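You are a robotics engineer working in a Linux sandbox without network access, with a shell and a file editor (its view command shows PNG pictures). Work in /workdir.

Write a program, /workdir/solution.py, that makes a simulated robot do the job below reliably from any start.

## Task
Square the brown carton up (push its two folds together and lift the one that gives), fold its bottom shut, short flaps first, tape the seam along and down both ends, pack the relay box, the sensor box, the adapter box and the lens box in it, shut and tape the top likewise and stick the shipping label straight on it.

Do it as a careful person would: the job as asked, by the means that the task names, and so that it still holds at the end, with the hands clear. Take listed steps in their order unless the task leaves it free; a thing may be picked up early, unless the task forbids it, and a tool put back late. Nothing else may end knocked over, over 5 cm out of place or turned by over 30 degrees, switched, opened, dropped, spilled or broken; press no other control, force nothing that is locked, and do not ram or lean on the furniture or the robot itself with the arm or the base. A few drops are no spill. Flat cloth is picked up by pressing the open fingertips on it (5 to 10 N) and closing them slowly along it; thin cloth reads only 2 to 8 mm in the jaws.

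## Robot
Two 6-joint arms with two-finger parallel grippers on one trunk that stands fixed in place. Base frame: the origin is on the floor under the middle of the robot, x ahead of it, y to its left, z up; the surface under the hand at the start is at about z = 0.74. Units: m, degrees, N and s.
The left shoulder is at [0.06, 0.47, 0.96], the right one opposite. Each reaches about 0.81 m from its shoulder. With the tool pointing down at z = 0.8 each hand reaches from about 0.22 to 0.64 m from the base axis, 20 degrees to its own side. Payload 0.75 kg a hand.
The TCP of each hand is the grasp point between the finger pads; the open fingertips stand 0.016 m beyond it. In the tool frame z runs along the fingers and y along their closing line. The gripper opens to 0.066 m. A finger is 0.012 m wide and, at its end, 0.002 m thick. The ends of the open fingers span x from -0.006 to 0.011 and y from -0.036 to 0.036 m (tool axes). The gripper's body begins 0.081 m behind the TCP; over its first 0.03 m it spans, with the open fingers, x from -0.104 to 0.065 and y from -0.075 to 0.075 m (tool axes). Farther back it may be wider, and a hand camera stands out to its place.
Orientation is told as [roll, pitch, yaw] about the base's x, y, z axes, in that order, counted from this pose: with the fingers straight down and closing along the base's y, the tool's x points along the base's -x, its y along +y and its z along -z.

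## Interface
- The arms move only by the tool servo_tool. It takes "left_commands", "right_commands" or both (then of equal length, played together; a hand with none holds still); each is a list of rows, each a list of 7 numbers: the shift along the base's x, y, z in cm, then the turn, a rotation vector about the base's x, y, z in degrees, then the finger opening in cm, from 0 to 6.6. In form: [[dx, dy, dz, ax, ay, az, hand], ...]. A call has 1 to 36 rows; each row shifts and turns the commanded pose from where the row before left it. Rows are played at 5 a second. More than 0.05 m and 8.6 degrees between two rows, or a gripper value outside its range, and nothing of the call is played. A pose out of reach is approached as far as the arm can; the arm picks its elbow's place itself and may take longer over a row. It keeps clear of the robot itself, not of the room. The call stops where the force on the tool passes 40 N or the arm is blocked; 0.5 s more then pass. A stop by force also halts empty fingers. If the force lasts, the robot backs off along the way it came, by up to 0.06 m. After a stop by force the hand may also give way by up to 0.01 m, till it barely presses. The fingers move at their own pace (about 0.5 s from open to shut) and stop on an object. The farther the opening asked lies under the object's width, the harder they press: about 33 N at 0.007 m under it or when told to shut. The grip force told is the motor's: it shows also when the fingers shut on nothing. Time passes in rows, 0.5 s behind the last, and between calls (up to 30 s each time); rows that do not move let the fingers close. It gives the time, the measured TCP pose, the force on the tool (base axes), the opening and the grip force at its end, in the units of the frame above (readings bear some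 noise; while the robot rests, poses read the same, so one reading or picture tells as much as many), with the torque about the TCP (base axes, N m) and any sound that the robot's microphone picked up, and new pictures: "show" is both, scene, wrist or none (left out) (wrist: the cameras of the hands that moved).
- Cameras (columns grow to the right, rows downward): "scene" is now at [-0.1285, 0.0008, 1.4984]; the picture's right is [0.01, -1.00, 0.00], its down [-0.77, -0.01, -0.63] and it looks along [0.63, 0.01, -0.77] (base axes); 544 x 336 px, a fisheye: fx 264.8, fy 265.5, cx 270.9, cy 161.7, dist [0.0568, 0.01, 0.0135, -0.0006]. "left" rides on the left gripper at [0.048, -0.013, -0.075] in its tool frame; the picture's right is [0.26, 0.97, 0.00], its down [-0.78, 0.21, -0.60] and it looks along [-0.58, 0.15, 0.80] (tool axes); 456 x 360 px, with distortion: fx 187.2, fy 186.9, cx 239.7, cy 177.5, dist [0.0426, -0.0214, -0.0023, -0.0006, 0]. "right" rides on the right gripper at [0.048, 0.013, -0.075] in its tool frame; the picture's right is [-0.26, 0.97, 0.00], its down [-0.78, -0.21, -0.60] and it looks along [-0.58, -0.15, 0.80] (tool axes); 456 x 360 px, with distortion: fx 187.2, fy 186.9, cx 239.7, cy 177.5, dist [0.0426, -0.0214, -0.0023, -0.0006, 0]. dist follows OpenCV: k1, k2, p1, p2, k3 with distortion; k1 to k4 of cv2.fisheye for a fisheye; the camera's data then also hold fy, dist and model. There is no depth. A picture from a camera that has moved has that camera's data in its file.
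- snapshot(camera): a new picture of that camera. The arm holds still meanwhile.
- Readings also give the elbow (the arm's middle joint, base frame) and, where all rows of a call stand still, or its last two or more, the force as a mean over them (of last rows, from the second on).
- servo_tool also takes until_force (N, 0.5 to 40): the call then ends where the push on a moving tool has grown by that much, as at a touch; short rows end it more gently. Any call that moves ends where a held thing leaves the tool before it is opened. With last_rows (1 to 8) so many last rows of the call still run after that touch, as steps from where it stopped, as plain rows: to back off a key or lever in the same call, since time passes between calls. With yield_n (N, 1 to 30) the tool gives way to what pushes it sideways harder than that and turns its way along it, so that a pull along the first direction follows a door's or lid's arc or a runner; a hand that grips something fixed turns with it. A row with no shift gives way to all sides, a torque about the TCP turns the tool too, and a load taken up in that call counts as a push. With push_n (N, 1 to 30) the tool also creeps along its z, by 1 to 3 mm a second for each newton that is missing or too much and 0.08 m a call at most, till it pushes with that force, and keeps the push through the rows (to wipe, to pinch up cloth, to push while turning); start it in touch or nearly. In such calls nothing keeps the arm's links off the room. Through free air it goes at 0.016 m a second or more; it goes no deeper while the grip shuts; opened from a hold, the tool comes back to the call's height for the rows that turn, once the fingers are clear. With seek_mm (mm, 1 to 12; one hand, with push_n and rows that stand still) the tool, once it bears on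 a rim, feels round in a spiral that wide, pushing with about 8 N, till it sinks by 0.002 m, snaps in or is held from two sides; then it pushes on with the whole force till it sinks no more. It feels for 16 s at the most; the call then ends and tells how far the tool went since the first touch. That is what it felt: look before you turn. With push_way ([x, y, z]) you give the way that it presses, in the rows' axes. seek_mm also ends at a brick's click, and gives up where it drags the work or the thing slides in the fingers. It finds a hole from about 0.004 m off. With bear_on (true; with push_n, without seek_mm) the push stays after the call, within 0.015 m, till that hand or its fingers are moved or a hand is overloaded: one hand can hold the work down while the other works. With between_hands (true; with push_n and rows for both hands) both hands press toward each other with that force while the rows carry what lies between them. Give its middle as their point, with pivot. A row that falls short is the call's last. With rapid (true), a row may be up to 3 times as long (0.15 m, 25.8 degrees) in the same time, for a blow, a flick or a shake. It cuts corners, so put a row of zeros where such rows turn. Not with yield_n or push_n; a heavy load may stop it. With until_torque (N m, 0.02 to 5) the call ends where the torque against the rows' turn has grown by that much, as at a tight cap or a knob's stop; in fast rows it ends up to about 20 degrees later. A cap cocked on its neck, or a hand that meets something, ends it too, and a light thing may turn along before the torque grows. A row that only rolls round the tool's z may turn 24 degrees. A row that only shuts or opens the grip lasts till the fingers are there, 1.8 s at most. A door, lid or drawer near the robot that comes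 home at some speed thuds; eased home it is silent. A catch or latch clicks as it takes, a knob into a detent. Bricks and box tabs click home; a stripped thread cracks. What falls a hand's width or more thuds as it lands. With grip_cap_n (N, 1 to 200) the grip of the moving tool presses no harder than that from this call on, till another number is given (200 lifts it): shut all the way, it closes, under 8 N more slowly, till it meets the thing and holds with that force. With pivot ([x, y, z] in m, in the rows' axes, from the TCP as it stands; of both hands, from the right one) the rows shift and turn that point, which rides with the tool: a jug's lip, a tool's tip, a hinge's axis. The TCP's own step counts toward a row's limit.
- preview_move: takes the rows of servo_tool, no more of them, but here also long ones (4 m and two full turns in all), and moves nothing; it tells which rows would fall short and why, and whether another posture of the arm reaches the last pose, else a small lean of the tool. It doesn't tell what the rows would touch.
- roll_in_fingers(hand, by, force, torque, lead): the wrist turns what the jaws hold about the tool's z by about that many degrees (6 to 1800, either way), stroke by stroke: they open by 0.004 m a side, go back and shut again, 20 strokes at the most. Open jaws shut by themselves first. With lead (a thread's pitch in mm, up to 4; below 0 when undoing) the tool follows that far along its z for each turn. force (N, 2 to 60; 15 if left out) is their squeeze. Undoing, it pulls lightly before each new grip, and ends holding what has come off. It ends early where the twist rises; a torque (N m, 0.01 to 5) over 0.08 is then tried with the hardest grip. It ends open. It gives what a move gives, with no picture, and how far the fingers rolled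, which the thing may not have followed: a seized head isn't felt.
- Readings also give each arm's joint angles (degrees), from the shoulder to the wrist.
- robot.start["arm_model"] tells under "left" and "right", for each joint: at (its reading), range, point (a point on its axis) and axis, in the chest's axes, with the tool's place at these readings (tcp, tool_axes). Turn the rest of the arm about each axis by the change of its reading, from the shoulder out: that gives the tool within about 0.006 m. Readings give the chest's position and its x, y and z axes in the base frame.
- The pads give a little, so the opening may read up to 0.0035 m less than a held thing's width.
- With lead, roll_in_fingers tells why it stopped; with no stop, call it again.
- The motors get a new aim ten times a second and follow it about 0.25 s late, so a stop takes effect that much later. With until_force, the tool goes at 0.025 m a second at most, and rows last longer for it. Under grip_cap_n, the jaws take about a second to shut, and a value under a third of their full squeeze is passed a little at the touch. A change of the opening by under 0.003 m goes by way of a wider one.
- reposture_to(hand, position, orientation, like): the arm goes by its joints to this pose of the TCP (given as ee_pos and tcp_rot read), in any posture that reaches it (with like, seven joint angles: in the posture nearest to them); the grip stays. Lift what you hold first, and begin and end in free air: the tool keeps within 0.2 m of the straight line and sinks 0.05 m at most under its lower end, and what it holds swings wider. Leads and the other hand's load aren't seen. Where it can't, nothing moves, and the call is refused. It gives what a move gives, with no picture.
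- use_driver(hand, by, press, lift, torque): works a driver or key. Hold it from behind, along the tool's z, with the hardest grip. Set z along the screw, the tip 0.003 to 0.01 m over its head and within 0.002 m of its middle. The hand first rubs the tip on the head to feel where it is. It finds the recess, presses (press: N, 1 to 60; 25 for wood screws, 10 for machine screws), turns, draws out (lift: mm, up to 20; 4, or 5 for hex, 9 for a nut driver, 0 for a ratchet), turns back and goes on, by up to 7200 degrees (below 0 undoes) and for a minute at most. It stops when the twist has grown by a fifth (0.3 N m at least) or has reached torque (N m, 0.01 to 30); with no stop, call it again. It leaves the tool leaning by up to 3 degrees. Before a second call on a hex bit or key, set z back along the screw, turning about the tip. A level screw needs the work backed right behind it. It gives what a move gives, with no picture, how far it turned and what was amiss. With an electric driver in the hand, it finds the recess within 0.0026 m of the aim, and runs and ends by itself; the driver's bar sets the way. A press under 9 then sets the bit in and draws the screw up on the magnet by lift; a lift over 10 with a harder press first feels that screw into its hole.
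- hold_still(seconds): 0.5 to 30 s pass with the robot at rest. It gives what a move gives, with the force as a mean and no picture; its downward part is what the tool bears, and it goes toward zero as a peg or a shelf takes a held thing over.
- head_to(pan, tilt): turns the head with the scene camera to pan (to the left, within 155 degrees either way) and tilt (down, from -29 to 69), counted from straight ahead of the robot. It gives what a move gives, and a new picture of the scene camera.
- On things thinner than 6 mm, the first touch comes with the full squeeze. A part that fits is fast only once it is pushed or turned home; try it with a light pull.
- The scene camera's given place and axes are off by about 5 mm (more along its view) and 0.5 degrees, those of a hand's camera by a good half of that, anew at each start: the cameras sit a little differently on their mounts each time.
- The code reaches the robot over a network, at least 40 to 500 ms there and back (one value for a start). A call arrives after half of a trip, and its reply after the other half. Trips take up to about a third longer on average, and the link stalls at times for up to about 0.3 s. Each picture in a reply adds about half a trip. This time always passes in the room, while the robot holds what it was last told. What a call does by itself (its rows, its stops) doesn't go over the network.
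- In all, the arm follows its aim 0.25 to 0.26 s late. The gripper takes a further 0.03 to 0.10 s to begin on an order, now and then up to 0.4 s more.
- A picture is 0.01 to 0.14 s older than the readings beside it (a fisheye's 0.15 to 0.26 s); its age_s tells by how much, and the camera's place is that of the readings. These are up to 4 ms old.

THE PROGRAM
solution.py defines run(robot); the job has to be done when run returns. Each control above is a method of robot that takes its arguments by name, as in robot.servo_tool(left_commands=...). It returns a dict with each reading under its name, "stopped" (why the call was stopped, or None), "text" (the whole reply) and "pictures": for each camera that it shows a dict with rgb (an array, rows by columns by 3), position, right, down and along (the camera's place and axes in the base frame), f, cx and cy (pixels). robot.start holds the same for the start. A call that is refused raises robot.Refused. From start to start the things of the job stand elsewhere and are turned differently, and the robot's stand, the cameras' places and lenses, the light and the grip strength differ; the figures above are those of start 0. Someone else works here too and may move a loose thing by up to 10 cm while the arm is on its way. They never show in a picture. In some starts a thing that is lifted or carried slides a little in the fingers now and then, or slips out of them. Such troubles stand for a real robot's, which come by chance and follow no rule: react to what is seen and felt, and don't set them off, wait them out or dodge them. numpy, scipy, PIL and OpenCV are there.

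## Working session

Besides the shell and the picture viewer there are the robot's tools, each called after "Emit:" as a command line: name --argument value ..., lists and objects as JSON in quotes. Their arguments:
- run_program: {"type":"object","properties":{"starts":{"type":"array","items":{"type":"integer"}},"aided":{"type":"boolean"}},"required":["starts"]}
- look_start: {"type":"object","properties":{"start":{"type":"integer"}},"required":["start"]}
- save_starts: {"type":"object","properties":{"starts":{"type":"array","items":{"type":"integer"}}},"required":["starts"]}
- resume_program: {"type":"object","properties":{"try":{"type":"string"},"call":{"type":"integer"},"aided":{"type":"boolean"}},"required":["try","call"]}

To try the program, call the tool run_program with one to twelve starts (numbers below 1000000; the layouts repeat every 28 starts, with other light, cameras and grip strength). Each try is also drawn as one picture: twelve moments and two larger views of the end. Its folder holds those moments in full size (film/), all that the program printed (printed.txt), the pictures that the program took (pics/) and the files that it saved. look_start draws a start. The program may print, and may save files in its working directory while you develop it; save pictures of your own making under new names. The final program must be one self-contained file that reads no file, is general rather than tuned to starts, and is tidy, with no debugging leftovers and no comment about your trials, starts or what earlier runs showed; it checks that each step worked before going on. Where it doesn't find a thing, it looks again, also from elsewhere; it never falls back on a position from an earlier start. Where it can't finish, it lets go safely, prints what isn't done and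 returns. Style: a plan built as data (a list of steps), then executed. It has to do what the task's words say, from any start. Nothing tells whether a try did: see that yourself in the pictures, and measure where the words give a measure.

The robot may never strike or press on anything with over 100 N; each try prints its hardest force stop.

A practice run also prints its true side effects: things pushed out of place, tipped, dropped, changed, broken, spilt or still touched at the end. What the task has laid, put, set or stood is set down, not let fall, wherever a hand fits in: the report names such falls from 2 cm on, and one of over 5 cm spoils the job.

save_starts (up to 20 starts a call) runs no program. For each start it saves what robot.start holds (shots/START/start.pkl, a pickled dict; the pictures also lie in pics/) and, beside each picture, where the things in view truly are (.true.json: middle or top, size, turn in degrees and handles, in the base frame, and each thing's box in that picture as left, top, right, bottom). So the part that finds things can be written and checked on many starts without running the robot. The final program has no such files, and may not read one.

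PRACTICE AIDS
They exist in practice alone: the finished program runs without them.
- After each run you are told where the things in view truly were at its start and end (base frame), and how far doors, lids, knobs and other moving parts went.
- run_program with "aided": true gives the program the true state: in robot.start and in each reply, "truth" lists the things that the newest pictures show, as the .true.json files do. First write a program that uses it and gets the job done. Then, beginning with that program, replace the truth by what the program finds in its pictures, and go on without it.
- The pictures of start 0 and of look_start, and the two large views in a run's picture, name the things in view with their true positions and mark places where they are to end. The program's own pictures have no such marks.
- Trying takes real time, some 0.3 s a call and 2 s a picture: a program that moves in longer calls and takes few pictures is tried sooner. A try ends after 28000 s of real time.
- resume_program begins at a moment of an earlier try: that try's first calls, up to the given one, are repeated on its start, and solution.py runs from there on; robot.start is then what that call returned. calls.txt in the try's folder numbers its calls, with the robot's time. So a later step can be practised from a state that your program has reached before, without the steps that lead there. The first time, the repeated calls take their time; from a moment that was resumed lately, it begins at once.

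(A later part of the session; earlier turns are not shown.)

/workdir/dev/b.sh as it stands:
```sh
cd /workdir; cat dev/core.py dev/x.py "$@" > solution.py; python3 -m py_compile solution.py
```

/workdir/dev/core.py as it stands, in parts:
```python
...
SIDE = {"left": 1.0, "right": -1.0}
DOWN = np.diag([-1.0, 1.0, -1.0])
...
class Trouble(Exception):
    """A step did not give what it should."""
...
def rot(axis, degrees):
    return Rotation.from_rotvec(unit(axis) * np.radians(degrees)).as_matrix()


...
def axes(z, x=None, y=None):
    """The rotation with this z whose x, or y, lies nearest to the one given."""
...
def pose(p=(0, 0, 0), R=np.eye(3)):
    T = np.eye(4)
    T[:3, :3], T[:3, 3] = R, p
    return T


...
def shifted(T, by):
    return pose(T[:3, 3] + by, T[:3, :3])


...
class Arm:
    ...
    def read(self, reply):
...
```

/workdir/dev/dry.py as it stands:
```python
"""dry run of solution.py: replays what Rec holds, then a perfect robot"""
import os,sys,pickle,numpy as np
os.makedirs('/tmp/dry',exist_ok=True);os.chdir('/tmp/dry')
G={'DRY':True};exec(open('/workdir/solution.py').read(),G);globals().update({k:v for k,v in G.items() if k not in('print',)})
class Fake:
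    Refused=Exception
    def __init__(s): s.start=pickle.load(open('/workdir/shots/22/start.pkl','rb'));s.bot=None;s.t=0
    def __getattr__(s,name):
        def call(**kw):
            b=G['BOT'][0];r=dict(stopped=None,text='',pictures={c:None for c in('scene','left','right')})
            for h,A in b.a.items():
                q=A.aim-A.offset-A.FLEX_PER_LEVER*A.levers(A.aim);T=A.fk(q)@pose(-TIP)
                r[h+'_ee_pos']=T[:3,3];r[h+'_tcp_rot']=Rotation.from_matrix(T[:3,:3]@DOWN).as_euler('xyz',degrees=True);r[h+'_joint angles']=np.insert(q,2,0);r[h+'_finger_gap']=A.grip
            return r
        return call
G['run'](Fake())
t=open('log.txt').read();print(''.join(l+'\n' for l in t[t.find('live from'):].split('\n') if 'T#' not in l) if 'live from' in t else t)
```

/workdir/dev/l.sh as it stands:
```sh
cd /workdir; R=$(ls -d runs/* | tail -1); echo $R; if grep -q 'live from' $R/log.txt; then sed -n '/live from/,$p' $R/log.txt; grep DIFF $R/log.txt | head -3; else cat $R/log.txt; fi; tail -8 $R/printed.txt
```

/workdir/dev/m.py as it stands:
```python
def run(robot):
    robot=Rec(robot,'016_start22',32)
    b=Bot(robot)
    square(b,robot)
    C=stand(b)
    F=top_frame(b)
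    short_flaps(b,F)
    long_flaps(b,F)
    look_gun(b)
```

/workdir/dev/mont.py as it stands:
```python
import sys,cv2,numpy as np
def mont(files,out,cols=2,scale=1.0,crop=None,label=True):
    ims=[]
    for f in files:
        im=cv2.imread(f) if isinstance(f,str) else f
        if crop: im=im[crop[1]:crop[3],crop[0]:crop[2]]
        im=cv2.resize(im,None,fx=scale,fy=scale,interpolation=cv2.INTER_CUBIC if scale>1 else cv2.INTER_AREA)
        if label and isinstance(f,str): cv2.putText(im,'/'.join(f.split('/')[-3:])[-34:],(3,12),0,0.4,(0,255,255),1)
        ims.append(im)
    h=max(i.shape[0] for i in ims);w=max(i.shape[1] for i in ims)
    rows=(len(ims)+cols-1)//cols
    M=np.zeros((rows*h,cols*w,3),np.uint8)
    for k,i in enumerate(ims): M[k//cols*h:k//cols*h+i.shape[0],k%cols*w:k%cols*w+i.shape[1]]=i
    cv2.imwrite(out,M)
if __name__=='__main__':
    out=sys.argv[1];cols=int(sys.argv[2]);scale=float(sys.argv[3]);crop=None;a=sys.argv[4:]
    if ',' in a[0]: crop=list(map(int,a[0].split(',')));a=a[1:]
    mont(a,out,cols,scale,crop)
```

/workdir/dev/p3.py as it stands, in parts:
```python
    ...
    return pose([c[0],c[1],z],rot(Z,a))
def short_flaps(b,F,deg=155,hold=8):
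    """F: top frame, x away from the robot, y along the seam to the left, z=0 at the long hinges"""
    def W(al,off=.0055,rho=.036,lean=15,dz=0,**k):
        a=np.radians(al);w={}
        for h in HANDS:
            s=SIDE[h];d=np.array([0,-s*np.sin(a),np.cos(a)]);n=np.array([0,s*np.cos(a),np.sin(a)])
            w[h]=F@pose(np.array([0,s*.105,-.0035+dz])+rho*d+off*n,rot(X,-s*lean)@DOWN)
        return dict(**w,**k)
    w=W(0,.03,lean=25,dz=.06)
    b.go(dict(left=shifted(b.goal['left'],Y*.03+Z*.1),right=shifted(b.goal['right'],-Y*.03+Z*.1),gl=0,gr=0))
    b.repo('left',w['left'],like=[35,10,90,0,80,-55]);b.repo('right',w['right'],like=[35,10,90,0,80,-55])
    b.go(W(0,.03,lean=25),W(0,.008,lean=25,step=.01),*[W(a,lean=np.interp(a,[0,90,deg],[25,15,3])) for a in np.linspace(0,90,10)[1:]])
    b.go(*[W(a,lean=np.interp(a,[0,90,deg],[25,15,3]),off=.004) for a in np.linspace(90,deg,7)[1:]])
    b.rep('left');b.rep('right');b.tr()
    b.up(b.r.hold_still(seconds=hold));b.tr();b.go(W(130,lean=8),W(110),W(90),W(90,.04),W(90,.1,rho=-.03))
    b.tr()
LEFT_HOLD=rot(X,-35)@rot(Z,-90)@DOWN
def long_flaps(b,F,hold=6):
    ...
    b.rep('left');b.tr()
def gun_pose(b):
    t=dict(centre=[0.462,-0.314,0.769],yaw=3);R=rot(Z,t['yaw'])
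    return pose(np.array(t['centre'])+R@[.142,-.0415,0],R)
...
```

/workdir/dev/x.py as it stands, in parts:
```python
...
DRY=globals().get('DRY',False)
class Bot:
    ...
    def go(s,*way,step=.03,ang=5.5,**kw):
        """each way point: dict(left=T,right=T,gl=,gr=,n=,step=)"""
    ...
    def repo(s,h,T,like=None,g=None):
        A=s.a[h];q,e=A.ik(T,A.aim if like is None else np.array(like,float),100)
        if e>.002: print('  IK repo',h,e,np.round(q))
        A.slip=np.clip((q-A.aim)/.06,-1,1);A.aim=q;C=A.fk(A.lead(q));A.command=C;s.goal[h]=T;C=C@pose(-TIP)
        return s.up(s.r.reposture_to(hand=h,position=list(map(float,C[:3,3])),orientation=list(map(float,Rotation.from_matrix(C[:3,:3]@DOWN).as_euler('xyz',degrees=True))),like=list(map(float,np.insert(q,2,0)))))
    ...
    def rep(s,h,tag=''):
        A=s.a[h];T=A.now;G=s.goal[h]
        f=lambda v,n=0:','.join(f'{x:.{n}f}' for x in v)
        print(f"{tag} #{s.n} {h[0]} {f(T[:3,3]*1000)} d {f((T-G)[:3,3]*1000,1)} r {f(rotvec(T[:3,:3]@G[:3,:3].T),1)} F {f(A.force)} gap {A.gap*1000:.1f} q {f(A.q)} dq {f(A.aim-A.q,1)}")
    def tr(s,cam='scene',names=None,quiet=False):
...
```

```bash
cd /workdir; sh dev/l.sh; R=$(ls -d runs/* | tail -1); python3 dev/mont.py view/a.png 2 1.15 $(ls $R/pics/*scene.png | tail -2) $(ls $R/pics/*right.png | tail -2)
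```

```text
runs/017_start22
------- live from here
   T#32 
frame [ 0.367 -0.048  0.911] 10.0
 #37 l 352,33,887 d -0.1,-4.3,5.2 r -0.9,-0.5,-0.1 F -8,11,1 gap 0.0 q 55,35,68,1,73,65 dq -0.2,0.3,0.4,-0.1,0.3,-0.1
 #37 r 381,-128,886 d -0.7,5.3,4.7 r 1.0,-0.3,0.1 F -9,-6,2 gap 0.0 q 45,25,86,3,67,34 dq -0.3,0.3,0.4,-0.5,0.2,0.0
   T#38 c:[0.291, -0.06, 0.866] y-80 t90 bbF:0 bw:90 fbF:0 lbF:138 ltF:-0 lw:90 rbF:137 rtF:0 rw:90
   T#40 c:[0.291, -0.06, 0.866] y-80 t90 bbF:0 bw:90 fbF:0 lbF:138 ltF:-0 lw:90 rbF:137 rtF:0 rw:90
   T#42 c:[0.292, -0.059, 0.866] y-80 t90 bbF:0 bw:90 fbF:0 lbF:83 ltF:-0 lw:90 rbF:82 rtF:0 rw:90
 #43 l 435,6,957 d 44.2,19.3,34.7 r -2.3,-4.8,3.3 F 23,4,25 gap 0.0 q 46,26,79,24,42,-45 dq 4.0,2.2,1.8,1.6,0.9,0.7
 #43 r 317,-58,931 d -22.9,10.1,8.6 r 0.4,1.4,2.9 F -17,-5,16 gap 0.0 q 45,16,99,39,53,11 dq -2.2,0.9,0.1,-0.7,-2.1,-0.2
   T#44 c:[0.323, -0.068, 0.865] y-64 t90 bbF:29 btF:11 bw:90 fbF:27 ftF:-11 lbF:84 lw:90 rbF:84 rw:90
  File "solution.py", line 376, in run
    long_flaps(b,F)
    ~~~~~~~~~~^^^^^
  File "solution.py", line 356, in long_flaps
    if not DRY and T['c back bottom flap']['now']<70: raise Trouble('jam')
                                                      ^^^^^^^^^^^^^^^^^^^^
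<run_path>.Trouble: jamls: cannot access 'runs/017_start22/pics/*right.png': No such file or directory
```

View /workdir/view/a.png

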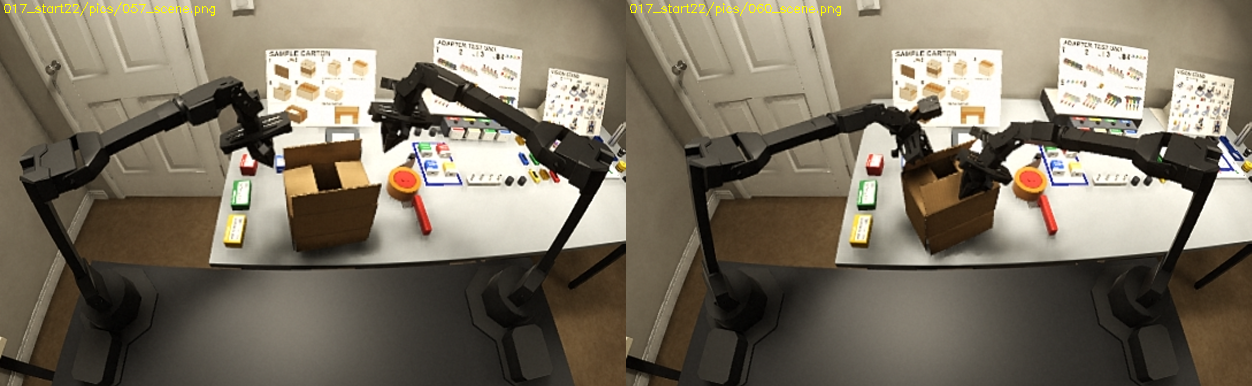

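```bash
cd /workdir
python3 - <<'E'
s=open('dev/p3.py').read()
s=s.replace("deg=155,hold=8","deg=143,hold=25")
i=s.index("LEFT_HOLD=");j=s.index("def gun_pose")
s=s[:i]+'''LEFT_HOLD=rot(X,-42)@rot(Z,-90)@DOWN
def long_flaps(b,F,hold=6):
    def W(h,al,off=None,rho=.045,dz=0,**k):
        a=np.radians(al);s=SIDE[h];y,R=(.055,LEFT_HOLD) if s>0 else (-.02,rot(X,35)@DOWN)
        if off is None: off=.014-.009*al/90
        d=np.array([-s*np.sin(a),0,np.cos(a)]);n=np.array([s*np.cos(a),0,np.sin(a)])
        return {h:F@pose(np.array([s*.075,y,dz])+rho*d+off*n,R),**k}
    H=lambda z:F@pose([-.008,0,z],DOWN)
    b.go(dict(right=H(.1),gr=.066,**W('left',0,.03,dz=.07)),dict(right=H(.03),**W('left',0,.03)),dict(right=H(-.022),step=.01))
    b.rep('right');b.tr()
    b.go(W('left',0,step=.01),*[W('left',a) for a in np.linspace(0,65,8)[1:]])
    b.rep('left');b.tr()
    b.go(dict(right=H(.0),step=.01),dict(right=shifted(H(.05),-F[:3,0]*.01)),dict(right=H(.1),gr=0),dict(**W('left',80),**W('right',0,.03,dz=.06)),dict(**W('left',90,fl=-Z*4),**W('right',0,.03)))
    b.rep('left');b.tr()
    b.go(W('right',0,step=.01),*[W('right',a) for a in np.linspace(0,90,10)[1:]])
    b.rep('right');T=b.tr()
    if not DRY and T['c back bottom flap']['now']<70: raise Trouble('jam')
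    P=F@pose([0,.055,.008],rot(Y,4)@LEFT_HOLD)
    b.go(dict(left=P,gl=.062,n=8),dict(left=F@pose([0,.055,.006],LEFT_HOLD),fl=-Z*8,n=3))
    b.go(dict(right=shifted(b.goal['right'],Z*.08-F[:3,1]*.06)))
    b.rep('left');b.tr()
'''+s[j:]
open('dev/p3.py','w').write(s)
E
sh dev/b.sh dev/p[123].py dev/m.py; python3 dev/dry.py | grep -v '^ #'
```

```text
live from here
frame (0.36, -0.05) 10
```

Emit:
resume_program --try "016_start22" --call 32 --aided true

```text
start 22: the program crashed; ended at 109 s after 18 calls; force stops 0; side effects: ship carton back bottom is still touched; picture: runs/018_start22/film.png
truly, at the start (base frame, m): brown carton middle [0.41, 0.03, 0.742], turned -90.0 degrees; relay box middle [0.47, 0.22, 0.755], turned 3.0 degrees; brown carton inside top [0.365, 0.03, 0.818], turned -90.0 degrees; sensor box middle [0.335, 0.22, 0.756], turned -2.0 degrees; adapter box middle [0.605, 0.08, 0.757], turned -86.0 degrees; lens box middle [0.595, 0.21, 0.762], turned -5.0 degrees; shipping label middle [0.635, -0.115, 0.815], turned -90.0 degrees; brown carton back bottom flap middle [0.321, -0.12, 0.751], turned to 0.0 degrees (shut 90.0, open 0.0); brown carton back wall middle [0.41, -0.12, 0.751], turned to 178.0 degrees (shut 90.0, open 0.0); brown carton front bottom flap middle [0.321, 0.03, 0.742], turned to 0.0 degrees (shut 90.0, open 0.0); brown carton left bottom flap middle [0.325, 0.06, 0.748], turned to 0.0 degrees (shut 90.0, open 0.0); brown carton back top flap middle [0.499, -0.12, 0.751], turned to 0.0 degrees (shut 90.0, open 0.0); brown carton left wall middle [0.41, 0.06, 0.748], turned to 2.0 degrees (shut 90.0, open 0.0); brown carton front top flap middle [0.499, 0.03, 0.742], turned to 0.0 degrees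 (shut 90.0, open 0.0); brown carton left top flap middle [0.495, 0.06, 0.748], turned to 0.0 degrees (shut 90.0, open 0.0); red tape gun middle [0.459, -0.313, 0.769], turned 5.0 degrees
truly, at the end (base frame, m): brown carton middle [0.258, -0.104, 0.866], turned -60.0 degrees; relay box middle [0.47, 0.22, 0.755], turned 3.0 degrees; brown carton inside top [0.325, -0.065, 0.911], turned -60.0 degrees; sensor box middle [0.335, 0.22, 0.756], turned -2.0 degrees; adapter box middle [0.605, 0.08, 0.757], turned -86.0 degrees; lens box middle [0.595, 0.21, 0.762], turned -5.0 degrees; shipping label middle [0.635, -0.115, 0.815], turned -90.0 degrees; brown carton right bottom flap middle [0.363, -0.127, 0.919], turned to 81.0 degrees (shut 90.0, open 0.0); brown carton back bottom flap middle [0.393, -0.032, 0.955], turned to 0.9 degrees (shut 90.0, open 0.0); brown carton back wall middle [0.394, -0.032, 0.866], turned to 92.5 degrees (shut 90.0, open 0.0); brown carton left bottom flap middle [0.29, -0.009, 0.921], turned to 78.0 degrees (shut 90.0, open 0.0); brown carton front bottom flap middle [0.258, -0.104, 0.955], turned to -1.4 degrees (shut 90.0, open 0.0); brown carton right wall middle [0.38, -0.16, 0.866], turned to 87.5 degrees (shut 90.0, open 0.0); brown carton left wall middle [0.272, 0.024, 0.866], turned to 87.5 degrees (shut 90.0, open 0.0); brown carton back top flap middle [0.395, -0.031, 0.778], turned to -1.4 degrees (shut 90.0, open 0.0); brown carton front top flap middle [0.26, -0.103, 0.778], turned to 2.8 degrees (shut 90.0, open 0.0)
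truly, parts that move: brown carton back bottom flap turns from 90 (shut) to 0 (open) degrees: 0 at the start, 0 to 8.1 on the way, 0.9 at the end; brown carton back wall turns from 90 (shut) to 0 (open) degrees: 178 at the start, 89.7 to 178 on the way, 92.5 at the end; brown carton front bottom flap turns from 90 (shut) to 0 (open) degrees: 0 at the start, -6.7 to 0.1 on the way, -1.4 at the end; brown carton left bottom flap turns from 90 (shut) to 0 (open) degrees: 0 at the start, 0 to 129.3 on the way, 78 at the end; brown carton back top flap turns from 90 (shut) to 0 (open) degrees: 0 at the start, -1.4 to 0.7 on the way, -1.4 at the end; brown carton left wall turns from 90 (shut) to 0 (open) degrees: 2 at the start, 2 to 90.3 on the way, 87.5 at the end; brown carton front top flap turns from 90 (shut) to 0 (open) degrees: 0 at the start, 0 to 2.8 on the way, 2.8 at the end; brown carton left top flap turns from 90 (shut) to 0 (open) degrees: 0 at the start, 0 to 0 on the way, -0 at the end
Traceback (most recent call last):
  File "solution.py", line 382, in run
    long_flaps(b,F)
    ~~~~~~~~~~^^^^^
  File "solution.py", line 362, in long_flaps
    if not DRY and T['c back bottom flap']['now']<70: raise Trouble('jam')
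                                                      ^^^^^^^^^^^^^^^^^^^^
<run_path>.Trouble: jam
```

```bash
cd /workdir; sh dev/l.sh; R=$(ls -d runs/* | tail -1); python3 dev/mont.py view/a.png 3 1.2 110,20,440,260 $(ls $R/pics/*scene.png | tail -6)
```

```text
runs/018_start22
------- live from here
   T#32 
frame [ 0.367 -0.048  0.911] 10.0
 #37 l 355,28,891 d 2.2,-2.9,5.3 r -1.0,-0.6,-0.0 F -7,13,2 gap 0.0 q 55,36,66,1,74,65 dq 0.0,0.4,0.3,-0.1,0.4,0.1
 #37 r 382,-124,891 d 0.8,3.2,5.2 r 0.9,-0.3,-0.2 F -9,-8,3 gap 0.0 q 46,25,84,3,68,35 dq -0.0,0.4,0.4,-0.4,0.1,-0.1
   T#38 c:[0.291, -0.06, 0.866] y-80 t90 bbF:0 bw:90 fbF:0 lbF:128 ltF:-0 lw:90 rbF:128 rtF:0 rw:90
   T#40 c:[0.291, -0.06, 0.866] y-80 t90 bbF:0 bw:90 fbF:0 lbF:129 ltF:-0 lw:90 rbF:129 rtF:0 rw:90
   T#42 c:[0.292, -0.059, 0.866] y-80 t90 bbF:0 bw:90 fbF:0 lbF:78 ltF:-0 lw:90 rbF:78 rtF:0 rw:90
 #43 r 358,-48,895 d -0.9,1.5,0.8 r -0.1,-0.0,0.2 F 2,4,7 gap 65.9 q 55,36,65,-0,79,44 dq -0.2,-0.2,0.5,0.1,-0.4,-0.0
   T#44 c:[0.292, -0.061, 0.866] y-80 t90 bbF:0 btF:1 bw:90 fbF:0 ftF:2 lbF:108 ltF:-0 lw:90 rbF:100 rw:90
 #45 l 400,15,948 d 5.4,2.8,6.5 r -0.4,-0.4,0.7 F 14,-8,2 gap 0.0 q 45,21,90,38,38,-58 dq 0.6,0.5,0.3,0.2,-0.1,-0.4
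   T#46 c:[0.272, -0.09, 0.866] y-65 t90 bbF:8 btF:-0 bw:93 fbF:0 lbF:112 ltF:-0 lw:87 rbF:96 rw:87
 #47 l 387,13,918 d -0.3,1.1,-2.8 r 0.2,0.4,0.3 F 0,0,9 gap 0.0 q 46,23,94,41,34,-62 dq 0.0,-0.1,-0.2,0.0,0.0,-0.4
   T#48 c:[0.259, -0.104, 0.866] y-59 t90 bbF:1 btF:-1 bw:92 fbF:-7 lbF:78 ltF:-0 lw:88 rbF:82 rw:88
 #49 r 341,-73,921 d -0.4,-0.4,-0.3 r -0.3,0.2,0.2 F 2,2,5 gap 0.0 q 42,17,100,39,51,10 dq -0.0,-0.1,0.3,0.4,-0.4,-0.3
   T#50 c:[0.258, -0.104, 0.866] y-60 t90 bbF:1 btF:-1 bw:92 fbF:-1 lbF:78 lw:88 rbF:81 rtF:0 rw:88
  File "solution.py", line 382, in run
    long_flaps(b,F)
    ~~~~~~~~~~^^^^^
  File "solution.py", line 362, in long_flaps
    if not DRY and T['c back bottom flap']['now']<70: raise Trouble('jam')
                                                      ^^^^^^^^^^^^^^^^^^^^
<run_path>.Trouble: jam
```

View /workdir/view/a.png

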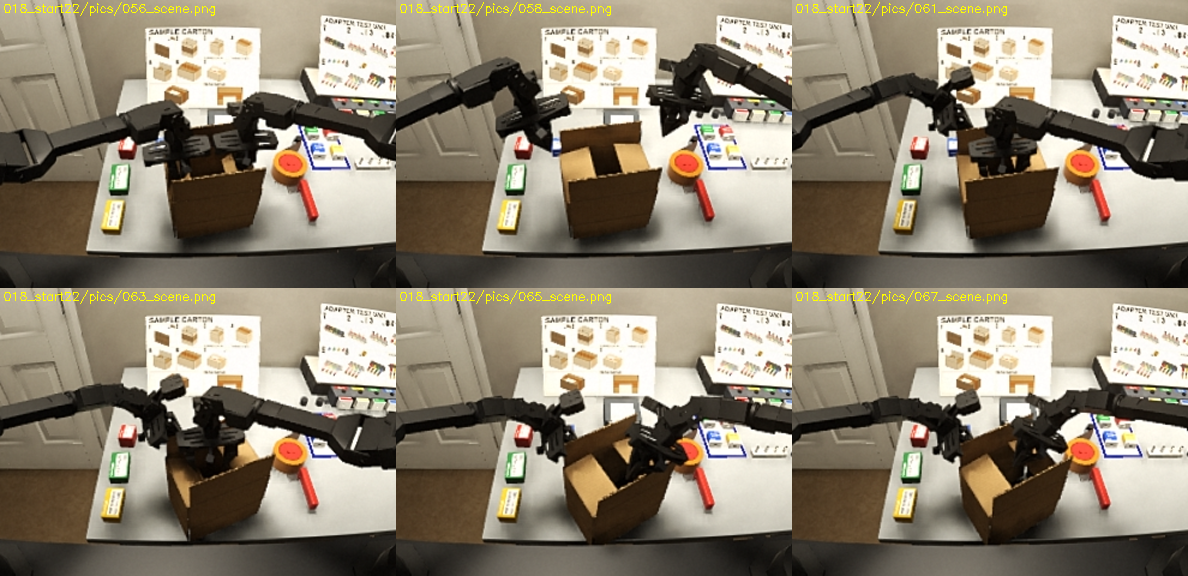

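```bash
cd /workdir
python3 - <<'E'
s=open('dev/p3.py').read()
s=s.replace("deg=143,hold=25","deg=150,hold=6")
i=s.index("LEFT_HOLD=");j=s.index("def gun_pose")
s=s[:i]+'''LEFT_HOLD=rot(X,-42)@rot(Z,-90)@DOWN
def long_flaps(b,F):
    def pinch(al,y=.087,**k):
        R=rot(Y,-al);return dict(left=F@pose(np.array([.075,y,0])+R@[.00175,0,.052],R@axes(-Y,x=-Z)),**k)
    H=lambda z,x=-.008:F@pose([x,0,z],DOWN)
    b.repo('left',pinch(0,.16)['left'],like=[30,40,110,110,70,-130])
    b.go(dict(right=H(.1),gr=.066,gl=.05),pinch(0,right=H(.03)),dict(right=H(-.018),step=.01),dict(gl=0,n=4))
    b.rep('left');b.tr()
    b.go(pinch(0,fl=-Z*4,n=2),*[pinch(a,fl=-Z*4) for a in np.linspace(0,62,9)[1:]])
    b.rep('left');b.tr()
    R=rot(X,35)@DOWN;P=lambda z,x=.028:F@pose([x,-.015,z],R)
    b.go(dict(right=H(.0),step=.01),dict(right=H(.05,-.018)),dict(right=H(.075),gr=0),dict(right=P(.07)),dict(right=P(.034),step=.01))
    b.rep('right');b.tr()
    b.go(dict(gl=.012,n=2),pinch(62,.14,step=.015),dict(right=P(.005),fr=-Z*8,step=.01))
    b.rep('right');b.tr()
    def W(al,off=None,rho=.042,dz=0,**k):
        a=np.radians(al)
        if off is None: off=.014-.009*al/90
        d=np.array([np.sin(a),0,np.cos(a)]);n=np.array([-np.cos(a),0,np.sin(a)])
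        return dict(left=F@pose(np.array([-.075+.033,.06,dz])+rho*d+off*n,LEFT_HOLD),**k)
    b.go(dict(left=shifted(b.goal['left'],Z*.05),gl=.066),W(0,.025,dz=.06),W(0,.025),W(0,step=.01),*[W(a) for a in np.linspace(0,90,10)[1:]],W(90,fl=-Z*8,n=3))
    b.rep('left');T=b.tr()
    if not DRY and T['c front bottom flap']['now']<70: raise Trouble('jam')
    b.go(dict(right=shifted(b.goal['right'],Z*.08-F[:3,1]*.06)))
    b.rep('left');b.tr()
'''+s[j:]
open('dev/p3.py','w').write(s)
E
sh dev/b.sh dev/p[123].py dev/m.py; python3 dev/dry.py | cut -c1-20,70-130
```

```text
live from here
frame (0.36, -0.05) 
 #37 l 345,32,883 d  56,35,69,1,73,66 dq 0.0,0.0,-0.0,-0.0,0.0,0.0
 #37 r 375,-132,883 0 q 46,24,87,3,67,35 dq 0.0,0.0,-0.0,0.0,0.0,0.0
 #44 l 420,49,968 d  33,27,112,125,64,-148 dq 0.0,0.0,-0.0,-0.0,0.0,0.0
  IK left call 46 wa
 #46 l 373,41,942 d  q 38,27,121,134,67,-174 dq 0.0,0.0,-0.0,-0.0,0.0,0.0
 #48 r 390,-60,950 d q 39,23,84,36,60,14 dq 0.0,0.0,-0.0,0.0,0.0,-0.0
  IK left call 50 wa
 #50 r 390,-60,921 d0 q 39,24,87,37,56,11 dq 0.0,0.0,-0.0,0.0,-0.0,-0.0
  IK left call 52 wa
 #52 l 350,9,921 d - 50,19,100,41,30,-60 dq 0.0,0.0,-0.0,-0.0,0.0,0.0
 #54 l 350,9,921 d - 50,19,100,41,30,-60 dq 0.0,0.0,-0.0,-0.0,0.0,0.0
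```

Emit:
resume_program --try "016_start22" --call 32 --aided true

```text
start 22: the program crashed; ended at 102 s after 21 calls; force stops 0; side effects: ship carton left bottom is still touched; ship carton back bottom is still touched; ship carton right bottom is still touched; picture: runs/019_start22/film.png
truly, at the start (base frame, m): brown carton middle [0.41, 0.03, 0.742], turned -90.0 degrees; relay box middle [0.47, 0.22, 0.755], turned 3.0 degrees; brown carton inside top [0.365, 0.03, 0.818], turned -90.0 degrees; sensor box middle [0.335, 0.22, 0.756], turned -2.0 degrees; adapter box middle [0.605, 0.08, 0.757], turned -86.0 degrees; lens box middle [0.595, 0.21, 0.762], turned -5.0 degrees; shipping label middle [0.635, -0.115, 0.815], turned -90.0 degrees; brown carton back bottom flap middle [0.321, -0.12, 0.751], turned to 0.0 degrees (shut 90.0, open 0.0); brown carton back wall middle [0.41, -0.12, 0.751], turned to 178.0 degrees (shut 90.0, open 0.0); brown carton front bottom flap middle [0.321, 0.03, 0.742], turned to 0.0 degrees (shut 90.0, open 0.0); brown carton left bottom flap middle [0.325, 0.06, 0.748], turned to 0.0 degrees (shut 90.0, open 0.0); brown carton back top flap middle [0.499, -0.12, 0.751], turned to 0.0 degrees (shut 90.0, open 0.0); brown carton left wall middle [0.41, 0.06, 0.748], turned to 2.0 degrees (shut 90.0, open 0.0); brown carton front top flap middle [0.499, 0.03, 0.742], turned to 0.0 degrees (shut 90.0, open 0.0); brown carton left top flap middle [0.495, 0.06, 0.748], turned to 0.0 degrees (shut 90.0, open 0.0); red tape gun middle [0.459, -0.313, 0.769], turned 5.0 degrees
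truly, at the end (base frame, m): brown carton middle [0.304, -0.06, 0.866], turned -74.0 degrees; relay box middle [0.47, 0.22, 0.755], turned 3.0 degrees; brown carton inside top [0.377, -0.039, 0.911], turned -74.0 degrees; sensor box middle [0.335, 0.22, 0.756], turned -2.0 degrees; adapter box middle [0.605, 0.08, 0.757], turned -86.0 degrees; lens box middle [0.595, 0.21, 0.762], turned -5.0 degrees; shipping label middle [0.635, -0.115, 0.815], turned -90.0 degrees; brown carton left bottom flap middle [0.358, 0.025, 0.908], turned to 98.3 degrees (shut 90.0, open 0.0); brown carton right bottom flap middle [0.398, -0.107, 0.911], turned to 93.4 degrees (shut 90.0, open 0.0); brown carton back bottom flap middle [0.446, -0.025, 0.955], turned to 10.7 degrees (shut 90.0, open 0.0); brown carton left wall middle [0.349, 0.061, 0.866], turned to 88.1 degrees (shut 90.0, open 0.0); brown carton back wall middle [0.453, -0.023, 0.866], turned to 91.9 degrees (shut 90.0, open 0.0); brown carton right wall middle [0.407, -0.144, 0.866], turned to 88.1 degrees (shut 90.0, open 0.0); brown carton front bottom flap middle [0.304, -0.06, 0.955], turned to 0.1 degrees (shut 90.0, open 0.0); brown carton left top flap middle [0.349, 0.061, 0.781], turned to -0.0 degrees (shut 90.0, open 0.0); brown carton back top flap middle [0.452, -0.023, 0.778], turned to 1.4 degrees (shut 90.0, open 0.0)
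truly, parts that move: brown carton back bottom flap turns from 90 (shut) to 0 (open) degrees: 0 at the start, -0.3 to 26.1 on the way, 10.7 at the end; brown carton back wall turns from 90 (shut) to 0 (open) degrees: 178 at the start, 89.7 to 178 on the way, 91.9 at the end; brown carton front bottom flap turns from 90 (shut) to 0 (open) degrees: 0 at the start, 0 to 0.1 on the way, 0.1 at the end; brown carton left bottom flap turns from 90 (shut) to 0 (open) degrees: 0 at the start, 0 to 134 on the way, 98.3 at the end; brown carton back top flap turns from 90 (shut) to 0 (open) degrees: 0 at the start, -9 to 1.4 on the way, 1.4 at the end; brown carton left wall turns from 90 (shut) to 0 (open) degrees: 2 at the start, 2 to 90.3 on the way, 88.1 at the end; brown carton front top flap turns from 90 (shut) to 0 (open) degrees: 0 at the start, 0 to 12.2 on the way, 12.2 at the end; brown carton left top flap turns from 90 (shut) to 0 (open) degrees: 0 at the start, 0 to 0 on the way, -0 at the end
Traceback (most recent call last):
  File "solution.py", line 386, in run
    long_flaps(b,F)
    ~~~~~~~~~~^^^^^
  File "solution.py", line 368, in long_flaps
    if not DRY and T['c front bottom flap']['now']<70: raise Trouble('jam')
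                                                       ^^^^^^^^^^^^^^^^^^^^
<run_path>.Trouble: jam
```

```bash
cd /workdir; sh dev/l.sh; R=$(ls -d runs/* | tail -1); python3 dev/mont.py view/a.png 3 1.1 110,20,440,260 $(ls $R/pics/*scene.png | tail -6)
```

```text
runs/019_start22
------- live from here
   T#32 
frame [ 0.367 -0.048  0.911] 10.0
 #37 l 353,30,888 d 0.4,-3.9,5.1 r -1.0,-0.6,0.1 F -7,11,1 gap 0.0 q 56,35,67,1,73,65 dq -0.2,0.4,0.2,-0.0,0.5,-0.2
 #37 r 380,-126,887 d -1.2,4.4,3.5 r 0.7,-0.2,0.0 F -10,-8,1 gap 0.0 q 46,25,85,3,67,34 dq -0.3,0.3,0.2,-0.3,0.1,-0.2
   T#38 c:[0.291, -0.06, 0.866] y-80 t90 bbF:0 bw:90 fbF:0 lbF:134 ltF:-0 lw:90 rbF:134 rtF:0 rw:90
   T#40 c:[0.291, -0.06, 0.866] y-80 t90 bbF:0 bw:90 fbF:0 lbF:134 ltF:-0 lw:90 rbF:134 rtF:0 rw:90
   T#42 c:[0.292, -0.059, 0.866] y-80 t90 bbF:0 bw:90 fbF:0 lbF:80 ltF:-0 lw:90 rbF:80 rtF:0 rw:90
 #44 l 429,49,969 d 2.0,-2.0,1.4 r 0.1,0.1,0.1 F -4,5,3 gap 2.6 q 32,28,111,124,63,-147 dq -0.1,-0.0,0.6,0.1,0.6,-0.6
   T#45 c:[0.293, -0.059, 0.866] y-80 t90 bbF:-0 bw:90 fbF:0 ftF:1 lbF:105 ltF:-0 lw:90 rbF:102 rtF:0 rw:90
  IK left call 46 way 4 0.0145 [  35.   26.  116.  128.   64. -174.]
 #46 l 394,46,964 d 12.3,3.5,22.2 r -10.6,42.3,0.9 F 11,-4,21 gap 3.2 q 36,26,119,134,67,-174 dq 1.0,1.7,0.9,-1.3,-0.1,-0.1
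   T#47 c:[0.285, -0.061, 0.866] y-76 t90 bbF:24 btF:-9 bw:92 fbF:0 ftF:12 lbF:106 lw:88 rbF:102 rw:88
 #48 r 401,-55,980 d 4.0,2.5,29.6 r 2.8,-1.6,-0.2 F 4,-3,31 gap 0.0 q 38,22,81,36,61,14 dq 0.5,2.1,1.4,-1.1,-0.8,0.2
   T#49 c:[0.286, -0.062, 0.866] y-76 t90 bbF:26 btF:-8 bw:91 fbF:0 lbF:81 ltF:-0 lw:89 rbF:86 rw:89
  IK left call 50 way 1 0.1574 [  36.   27.  122.  131.   68. -174.]
 #50 r 397,-62,907 d 0.3,-4.2,-14.3 r -1.3,0.8,0.5 F 3,1,7 gap 0.0 q 39,27,85,37,57,11 dq 0.3,-1.4,-0.1,0.5,-0.3,0.5
   T#51 c:[0.28, -0.085, 0.867] y-64 t90 bbF:8 btF:-0 bw:91 fbF:0 lbF:80 lw:89 rbF:94 rtF:0 rw:89
  IK left call 52 way 0 0.1482 [  31.   20.  128.  126.   69. -174.]
 #52 l 358,14,914 d 1.0,2.6,-7.0 r 0.7,-0.5,-0.4 F 2,-2,14 gap 65.9 q 49,19,99,41,30,-62 dq 0.1,-0.5,-0.5,0.0,0.5,1.1
   T#53 c:[0.304, -0.06, 0.866] y-74 t90 bbF:11 btF:1 bw:92 fbF:0 lbF:98 ltF:-0 lw:88 rbF:93 rw:88
REPLAY DIFFERS servo_tool servo_tool
REPLAY DIFFERS servo_tool servo_tool
REPLAY DIFFERS servo_tool servo_tool
  File "solution.py", line 386, in run
    long_flaps(b,F)
    ~~~~~~~~~~^^^^^
  File "solution.py", line 368, in long_flaps
    if not DRY and T['c front bottom flap']['now']<70: raise Trouble('jam')
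                                                       ^^^^^^^^^^^^^^^^^^^^
<run_path>.Trouble: jam
```

View /workdir/view/a.png

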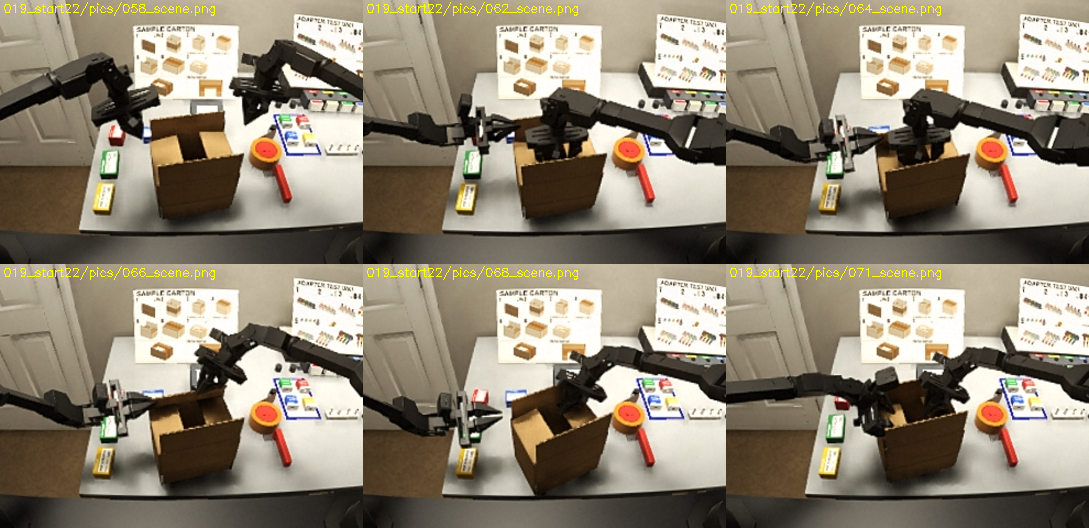

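```bash
cd /workdir; sed -i 's/R@axes(-Y,x=-Z)/R@axes(-Y,x=Z)/; s/like=\[30,40,110,110,70,-130\]/like=[30,40,110,110,70,30]/' dev/p3.py; sed -i "s/'016_start22',32/'019_start22',42/" dev/m.py; sh dev/b.sh dev/p[123].py dev/m.py; python3 dev/dry.py | sed 's/ d .* q / q /; s/dq.*//'
```

```text
live from here
 #44 l 420,49,968 q 33,28,112,126,64,31 
 #46 l 374,41,942 q 38,28,120,133,67,-39 
 #48 r 390,-60,950 q 39,23,84,36,60,14 
 #50 r 390,-60,921 q 39,24,87,37,56,11 
 #53 l 350,9,921 q 50,19,100,41,30,-60 
 #55 l 350,9,921 q 50,19,100,41,30,-60 
```

Emit:
resume_program --try "019_start22" --call 42 --aided true

```text
start 22: the program crashed; ended at 104 s after 12 calls; force stops 0; side effects: ship carton is still touched; ship carton left bottom is still touched; ship carton back bottom is still touched; ship carton front bottom is still touched; picture: runs/020_start22/film.png
truly, at the start (base frame, m): brown carton middle [0.41, 0.03, 0.742], turned -90.0 degrees; relay box middle [0.47, 0.22, 0.755], turned 3.0 degrees; brown carton inside top [0.365, 0.03, 0.818], turned -90.0 degrees; sensor box middle [0.335, 0.22, 0.756], turned -2.0 degrees; adapter box middle [0.605, 0.08, 0.757], turned -86.0 degrees; lens box middle [0.595, 0.21, 0.762], turned -5.0 degrees; shipping label middle [0.635, -0.115, 0.815], turned -90.0 degrees; brown carton back bottom flap middle [0.321, -0.12, 0.751], turned to 0.0 degrees (shut 90.0, open 0.0); brown carton back wall middle [0.41, -0.12, 0.751], turned to 178.0 degrees (shut 90.0, open 0.0); brown carton front bottom flap middle [0.321, 0.03, 0.742], turned to 0.0 degrees (shut 90.0, open 0.0); brown carton left bottom flap middle [0.325, 0.06, 0.748], turned to 0.0 degrees (shut 90.0, open 0.0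); brown carton back top flap middle [0.499, -0.12, 0.751], turned to 0.0 degrees (shut 90.0, open 0.0); brown carton left wall middle [0.41, 0.06, 0.748], turned to 2.0 degrees (shut 90.0, open 0.0); brown carton front top flap middle [0.499, 0.03, 0.742], turned to 0.0 degrees (shut 90.0, open 0.0); brown carton left top flap middle [0.495, 0.06, 0.748], turned to 0.0 degrees (shut 90.0, open 0.0); red tape gun middle [0.459, -0.313, 0.769], turned 5.0 degrees
truly, at the end (base frame, m): brown carton middle [0.317, -0.053, 0.866], turned -83.0 degrees; relay box middle [0.47, 0.22, 0.755], turned 3.0 degrees; brown carton inside top [0.394, -0.044, 0.91], turned -83.0 degrees; sensor box middle [0.335, 0.22, 0.756], turned -2.0 degrees; adapter box middle [0.605, 0.08, 0.757], turned -86.0 degrees; lens box middle [0.595, 0.21, 0.762], turned -5.0 degrees; brown carton back bottom flap middle [0.431, -0.033, 0.915], turned to 90.4 degrees (shut 90.0, open 0.0); brown carton right bottom flap middle [0.4, -0.109, 0.912], turned to 90.3 degrees (shut 90.0, open 0.0); brown carton left bottom flap middle [0.387, 0.028, 0.909], turned to 94.5 degrees (shut 90.0, open 0.0); brown carton front bottom flap middle [0.319, -0.053, 0.955], turned to 2.1 degrees (shut 90.0, open 0.0); brown carton left wall middle [0.38, 0.065, 0.865], turned to 92.4 degrees (shut 90.0, open 0.0); brown carton right wall middle [0.406, -0.147, 0.865], turned to 92.4 degrees (shut 90.0, open 0.0); brown carton left top flap middle [0.38, 0.065, 0.78], turned to -0.0 degrees (shut 90.0, open 0.0); brown carton back top flap middle [0.459, -0.03, 0.777], turned to 13.1 degrees (shut 90.0, open 0.0); brown carton front top flap middle [0.312, -0.054, 0.777], turned to -6.9 degrees (shut 90.0,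 open 0.0); red tape gun middle [0.462, -0.314, 0.769], turned 3.0 degrees
truly, parts that move: brown carton back bottom flap turns from 90 (shut) to 0 (open) degrees: 0 at the start, -0.1 to 90.4 on the way, 90.4 at the end; brown carton back wall turns from 90 (shut) to 0 (open) degrees: 178 at the start, 88.3 to 178 on the way, 88.3 at the end; brown carton front bottom flap turns from 90 (shut) to 0 (open) degrees: 0 at the start, -0.8 to 13.1 on the way, 2.1 at the end; brown carton left bottom flap turns from 90 (shut) to 0 (open) degrees: 0 at the start, 0 to 134 on the way, 94.5 at the end; brown carton back top flap turns from 90 (shut) to 0 (open) degrees: 0 at the start, 0 to 13.1 on the way, 13.1 at the end; brown carton left wall turns from 90 (shut) to 0 (open) degrees: 2 at the start, 2 to 92.4 on the way, 92.4 at the end; brown carton front top flap turns from 90 (shut) to 0 (open) degrees: 0 at the start, -6.9 to 1.4 on the way, -6.9 at the end; brown carton left top flap turns from 90 (shut) to 0 (open) degrees: 0 at the start, 0 to 0 on the way, -0 at the end
Traceback (most recent call last):
  File "solution.py", line 386, in run
    long_flaps(b,F)
    ~~~~~~~~~~^^^^^
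  File "solution.py", line 368, in long_flaps
    if not DRY and T['c front bottom flap']['now']<70: raise Trouble('jam')
                                                       ^^^^^^^^^^^^^^^^^^^^
<run_path>.Trouble: jam
```

```bash
cd /workdir; sed -i 's/; grep DIFF $R\/log.txt | head -3//; s/tail -8 $R\/printed.txt/tail -1 $R\/printed.txt/' dev/l.sh; sh dev/l.sh; R=$(ls -d runs/* | tail -1); python3 dev/mont.py view/a.png 3 1.1 110,20,440,260 $(ls $R/pics/*scene.png | tail -6)
```

```text
runs/020_start22
------- live from here
   T#42 c:[0.292, -0.059, 0.866] y-80 t90 bbF:0 bw:90 fbF:0 lbF:80 ltF:-0 lw:90 rbF:80 rtF:0 rw:90
 #44 l 429,49,968 d 1.7,-2.2,0.2 r 0.2,-0.1,0.1 F -5,4,5 gap 2.6 q 32,29,111,125,64,32 dq -0.2,-0.2,0.6,-0.0,0.5,-0.1
   T#45 c:[0.293, -0.059, 0.866] y-80 t90 bbF:-0 bw:90 fbF:0 ftF:1 lbF:105 ltF:-0 lw:90 rbF:102 rtF:0 rw:90
 #46 l 388,45,948 d 6.2,2.3,5.8 r -1.0,1.2,0.9 F 7,-1,13 gap 3.8 q 36,29,119,132,67,-37 dq 0.5,0.3,0.3,-0.6,-0.1,-1.6
   T#47 c:[0.293, -0.06, 0.867] y-79 t90 bbF:53 bw:89 fbF:-0 ftF:1 lbF:109 ltF:-0 lw:91 rbF:104 rtF:0 rw:91
 #48 r 399,-58,949 d 1.9,0.3,-0.5 r -0.1,-0.1,0.2 F 2,2,6 gap 0.0 q 39,24,82,35,61,14 dq 0.1,-0.4,0.6,0.1,-0.3,0.1
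   T#49 c:[0.294, -0.063, 0.867] y-79 t90 bbF:62 btF:1 bw:88 fbF:-1 lbF:89 ltF:-0 lw:92 rbF:87 rw:92
 #50 r 397,-58,919 d -0.5,-0.4,-2.4 r -0.4,0.4,0.0 F 1,1,15 gap 0.0 q 39,26,85,37,57,12 dq -0.0,-0.3,0.2,0.2,-0.3,-0.3
   T#51 c:[0.292, -0.06, 0.866] y-78 t90 bbF:90 btF:2 fbF:-1 lbF:90 ltF:-0 lw:92 rbF:90 rtF:0 rw:92
 #53 l 341,5,915 d -15.2,-6.2,-6.0 r 0.2,1.4,-1.0 F -10,-0,12 gap 65.9 q 51,19,100,42,31,-61 dq -1.5,-0.3,-0.6,-1.0,-0.2,-0.0
   T#54 c:[0.317, -0.053, 0.866] y-83 t90 bbF:90 fbF:2 ftF:-7 lbF:94 ltF:-0 lw:92 rbF:90 rtF:0 rw:92
<run_path>.Trouble: jam
```

View /workdir/view/a.png

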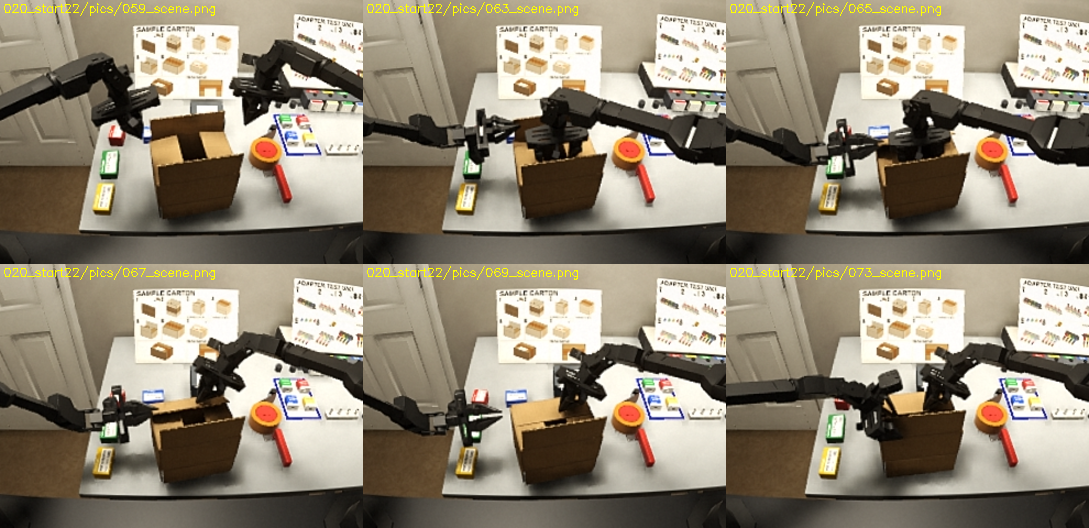

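```bash
cd /workdir
python3 - <<'E'
s=open('dev/p3.py').read()
i=s.index("    R=rot(X,35)@DOWN;P=");j=s.index("def gun_pose")
s=s[:i]+'''    RH=rot(X,35)@rot(Z,90)@DOWN
    def W(al,off=None,dz=0,tilt=27,**k):
        a=np.radians(al);rho=.06-.013*al/90;R=rot(Y,-tilt)@RH
        if off is None: off=.008-.003*al/90
        d=np.array([np.sin(a),0,np.cos(a)]);n=np.array([-np.cos(a),0,np.sin(a)])
        return dict(right=F@pose(np.array([-.075,.035,dz])+rho*d+off*n+rot(Y,-tilt)@X*.031,R),**k)
    b.go(dict(right=H(.0),step=.01),dict(right=H(.05,-.018)),dict(right=H(.1,-.018),gr=.06),W(0,.02,dz=.04),W(0,.02),W(0,step=.01),*[W(a,tilt=np.interp(a,[0,50,90],[27,35,28])) for a in np.linspace(0,90,10)[1:]])
    b.rep('left');b.rep('right');b.tr()
    b.go(dict(gl=.012,n=2),pinch(62,.14,step=.015),W(90,tilt=0,fr=-Z*6))
    b.rep('right');T=b.tr()
    if not DRY and T['c front bottom flap']['now']<70: raise Trouble('jam')
    L=lambda z,**k:dict(left=F@pose([0,.085,z],LEFT_HOLD),**k)
    b.go(dict(left=shifted(b.goal['left'],Z*.04),gl=.066),L(.05),L(.012),L(.006,fl=-Z*8,n=3))
    b.go(dict(right=shifted(b.goal['right'],Z*.08-F[:3,1]*.06)))
    b.rep('left');b.tr()
'''+s[j:]
s=s.replace("np.linspace(0,62,9)","np.linspace(0,66,9)").replace("pinch(62,","pinch(66,")
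open('dev/p3.py','w').write(s)
E
sh dev/b.sh dev/p[123].py dev/m.py; python3 dev/dry.py | sed 's/ d .* q / q /; s/dq.*//'
```

```text
live from here
 #44 l 420,49,968 q 33,28,112,126,64,31 
 #46 l 373,41,939 q 38,29,120,133,67,-44 
 #49 l 373,41,939 q 38,29,120,133,67,-44 
 #49 r 353,-16,936 q 54,14,104,25,20,-75 
 #51 r 357,-15,921 q 47,25,86,36,52,-72 
 #54 l 345,34,922 q 49,15,105,44,30,-65 
```

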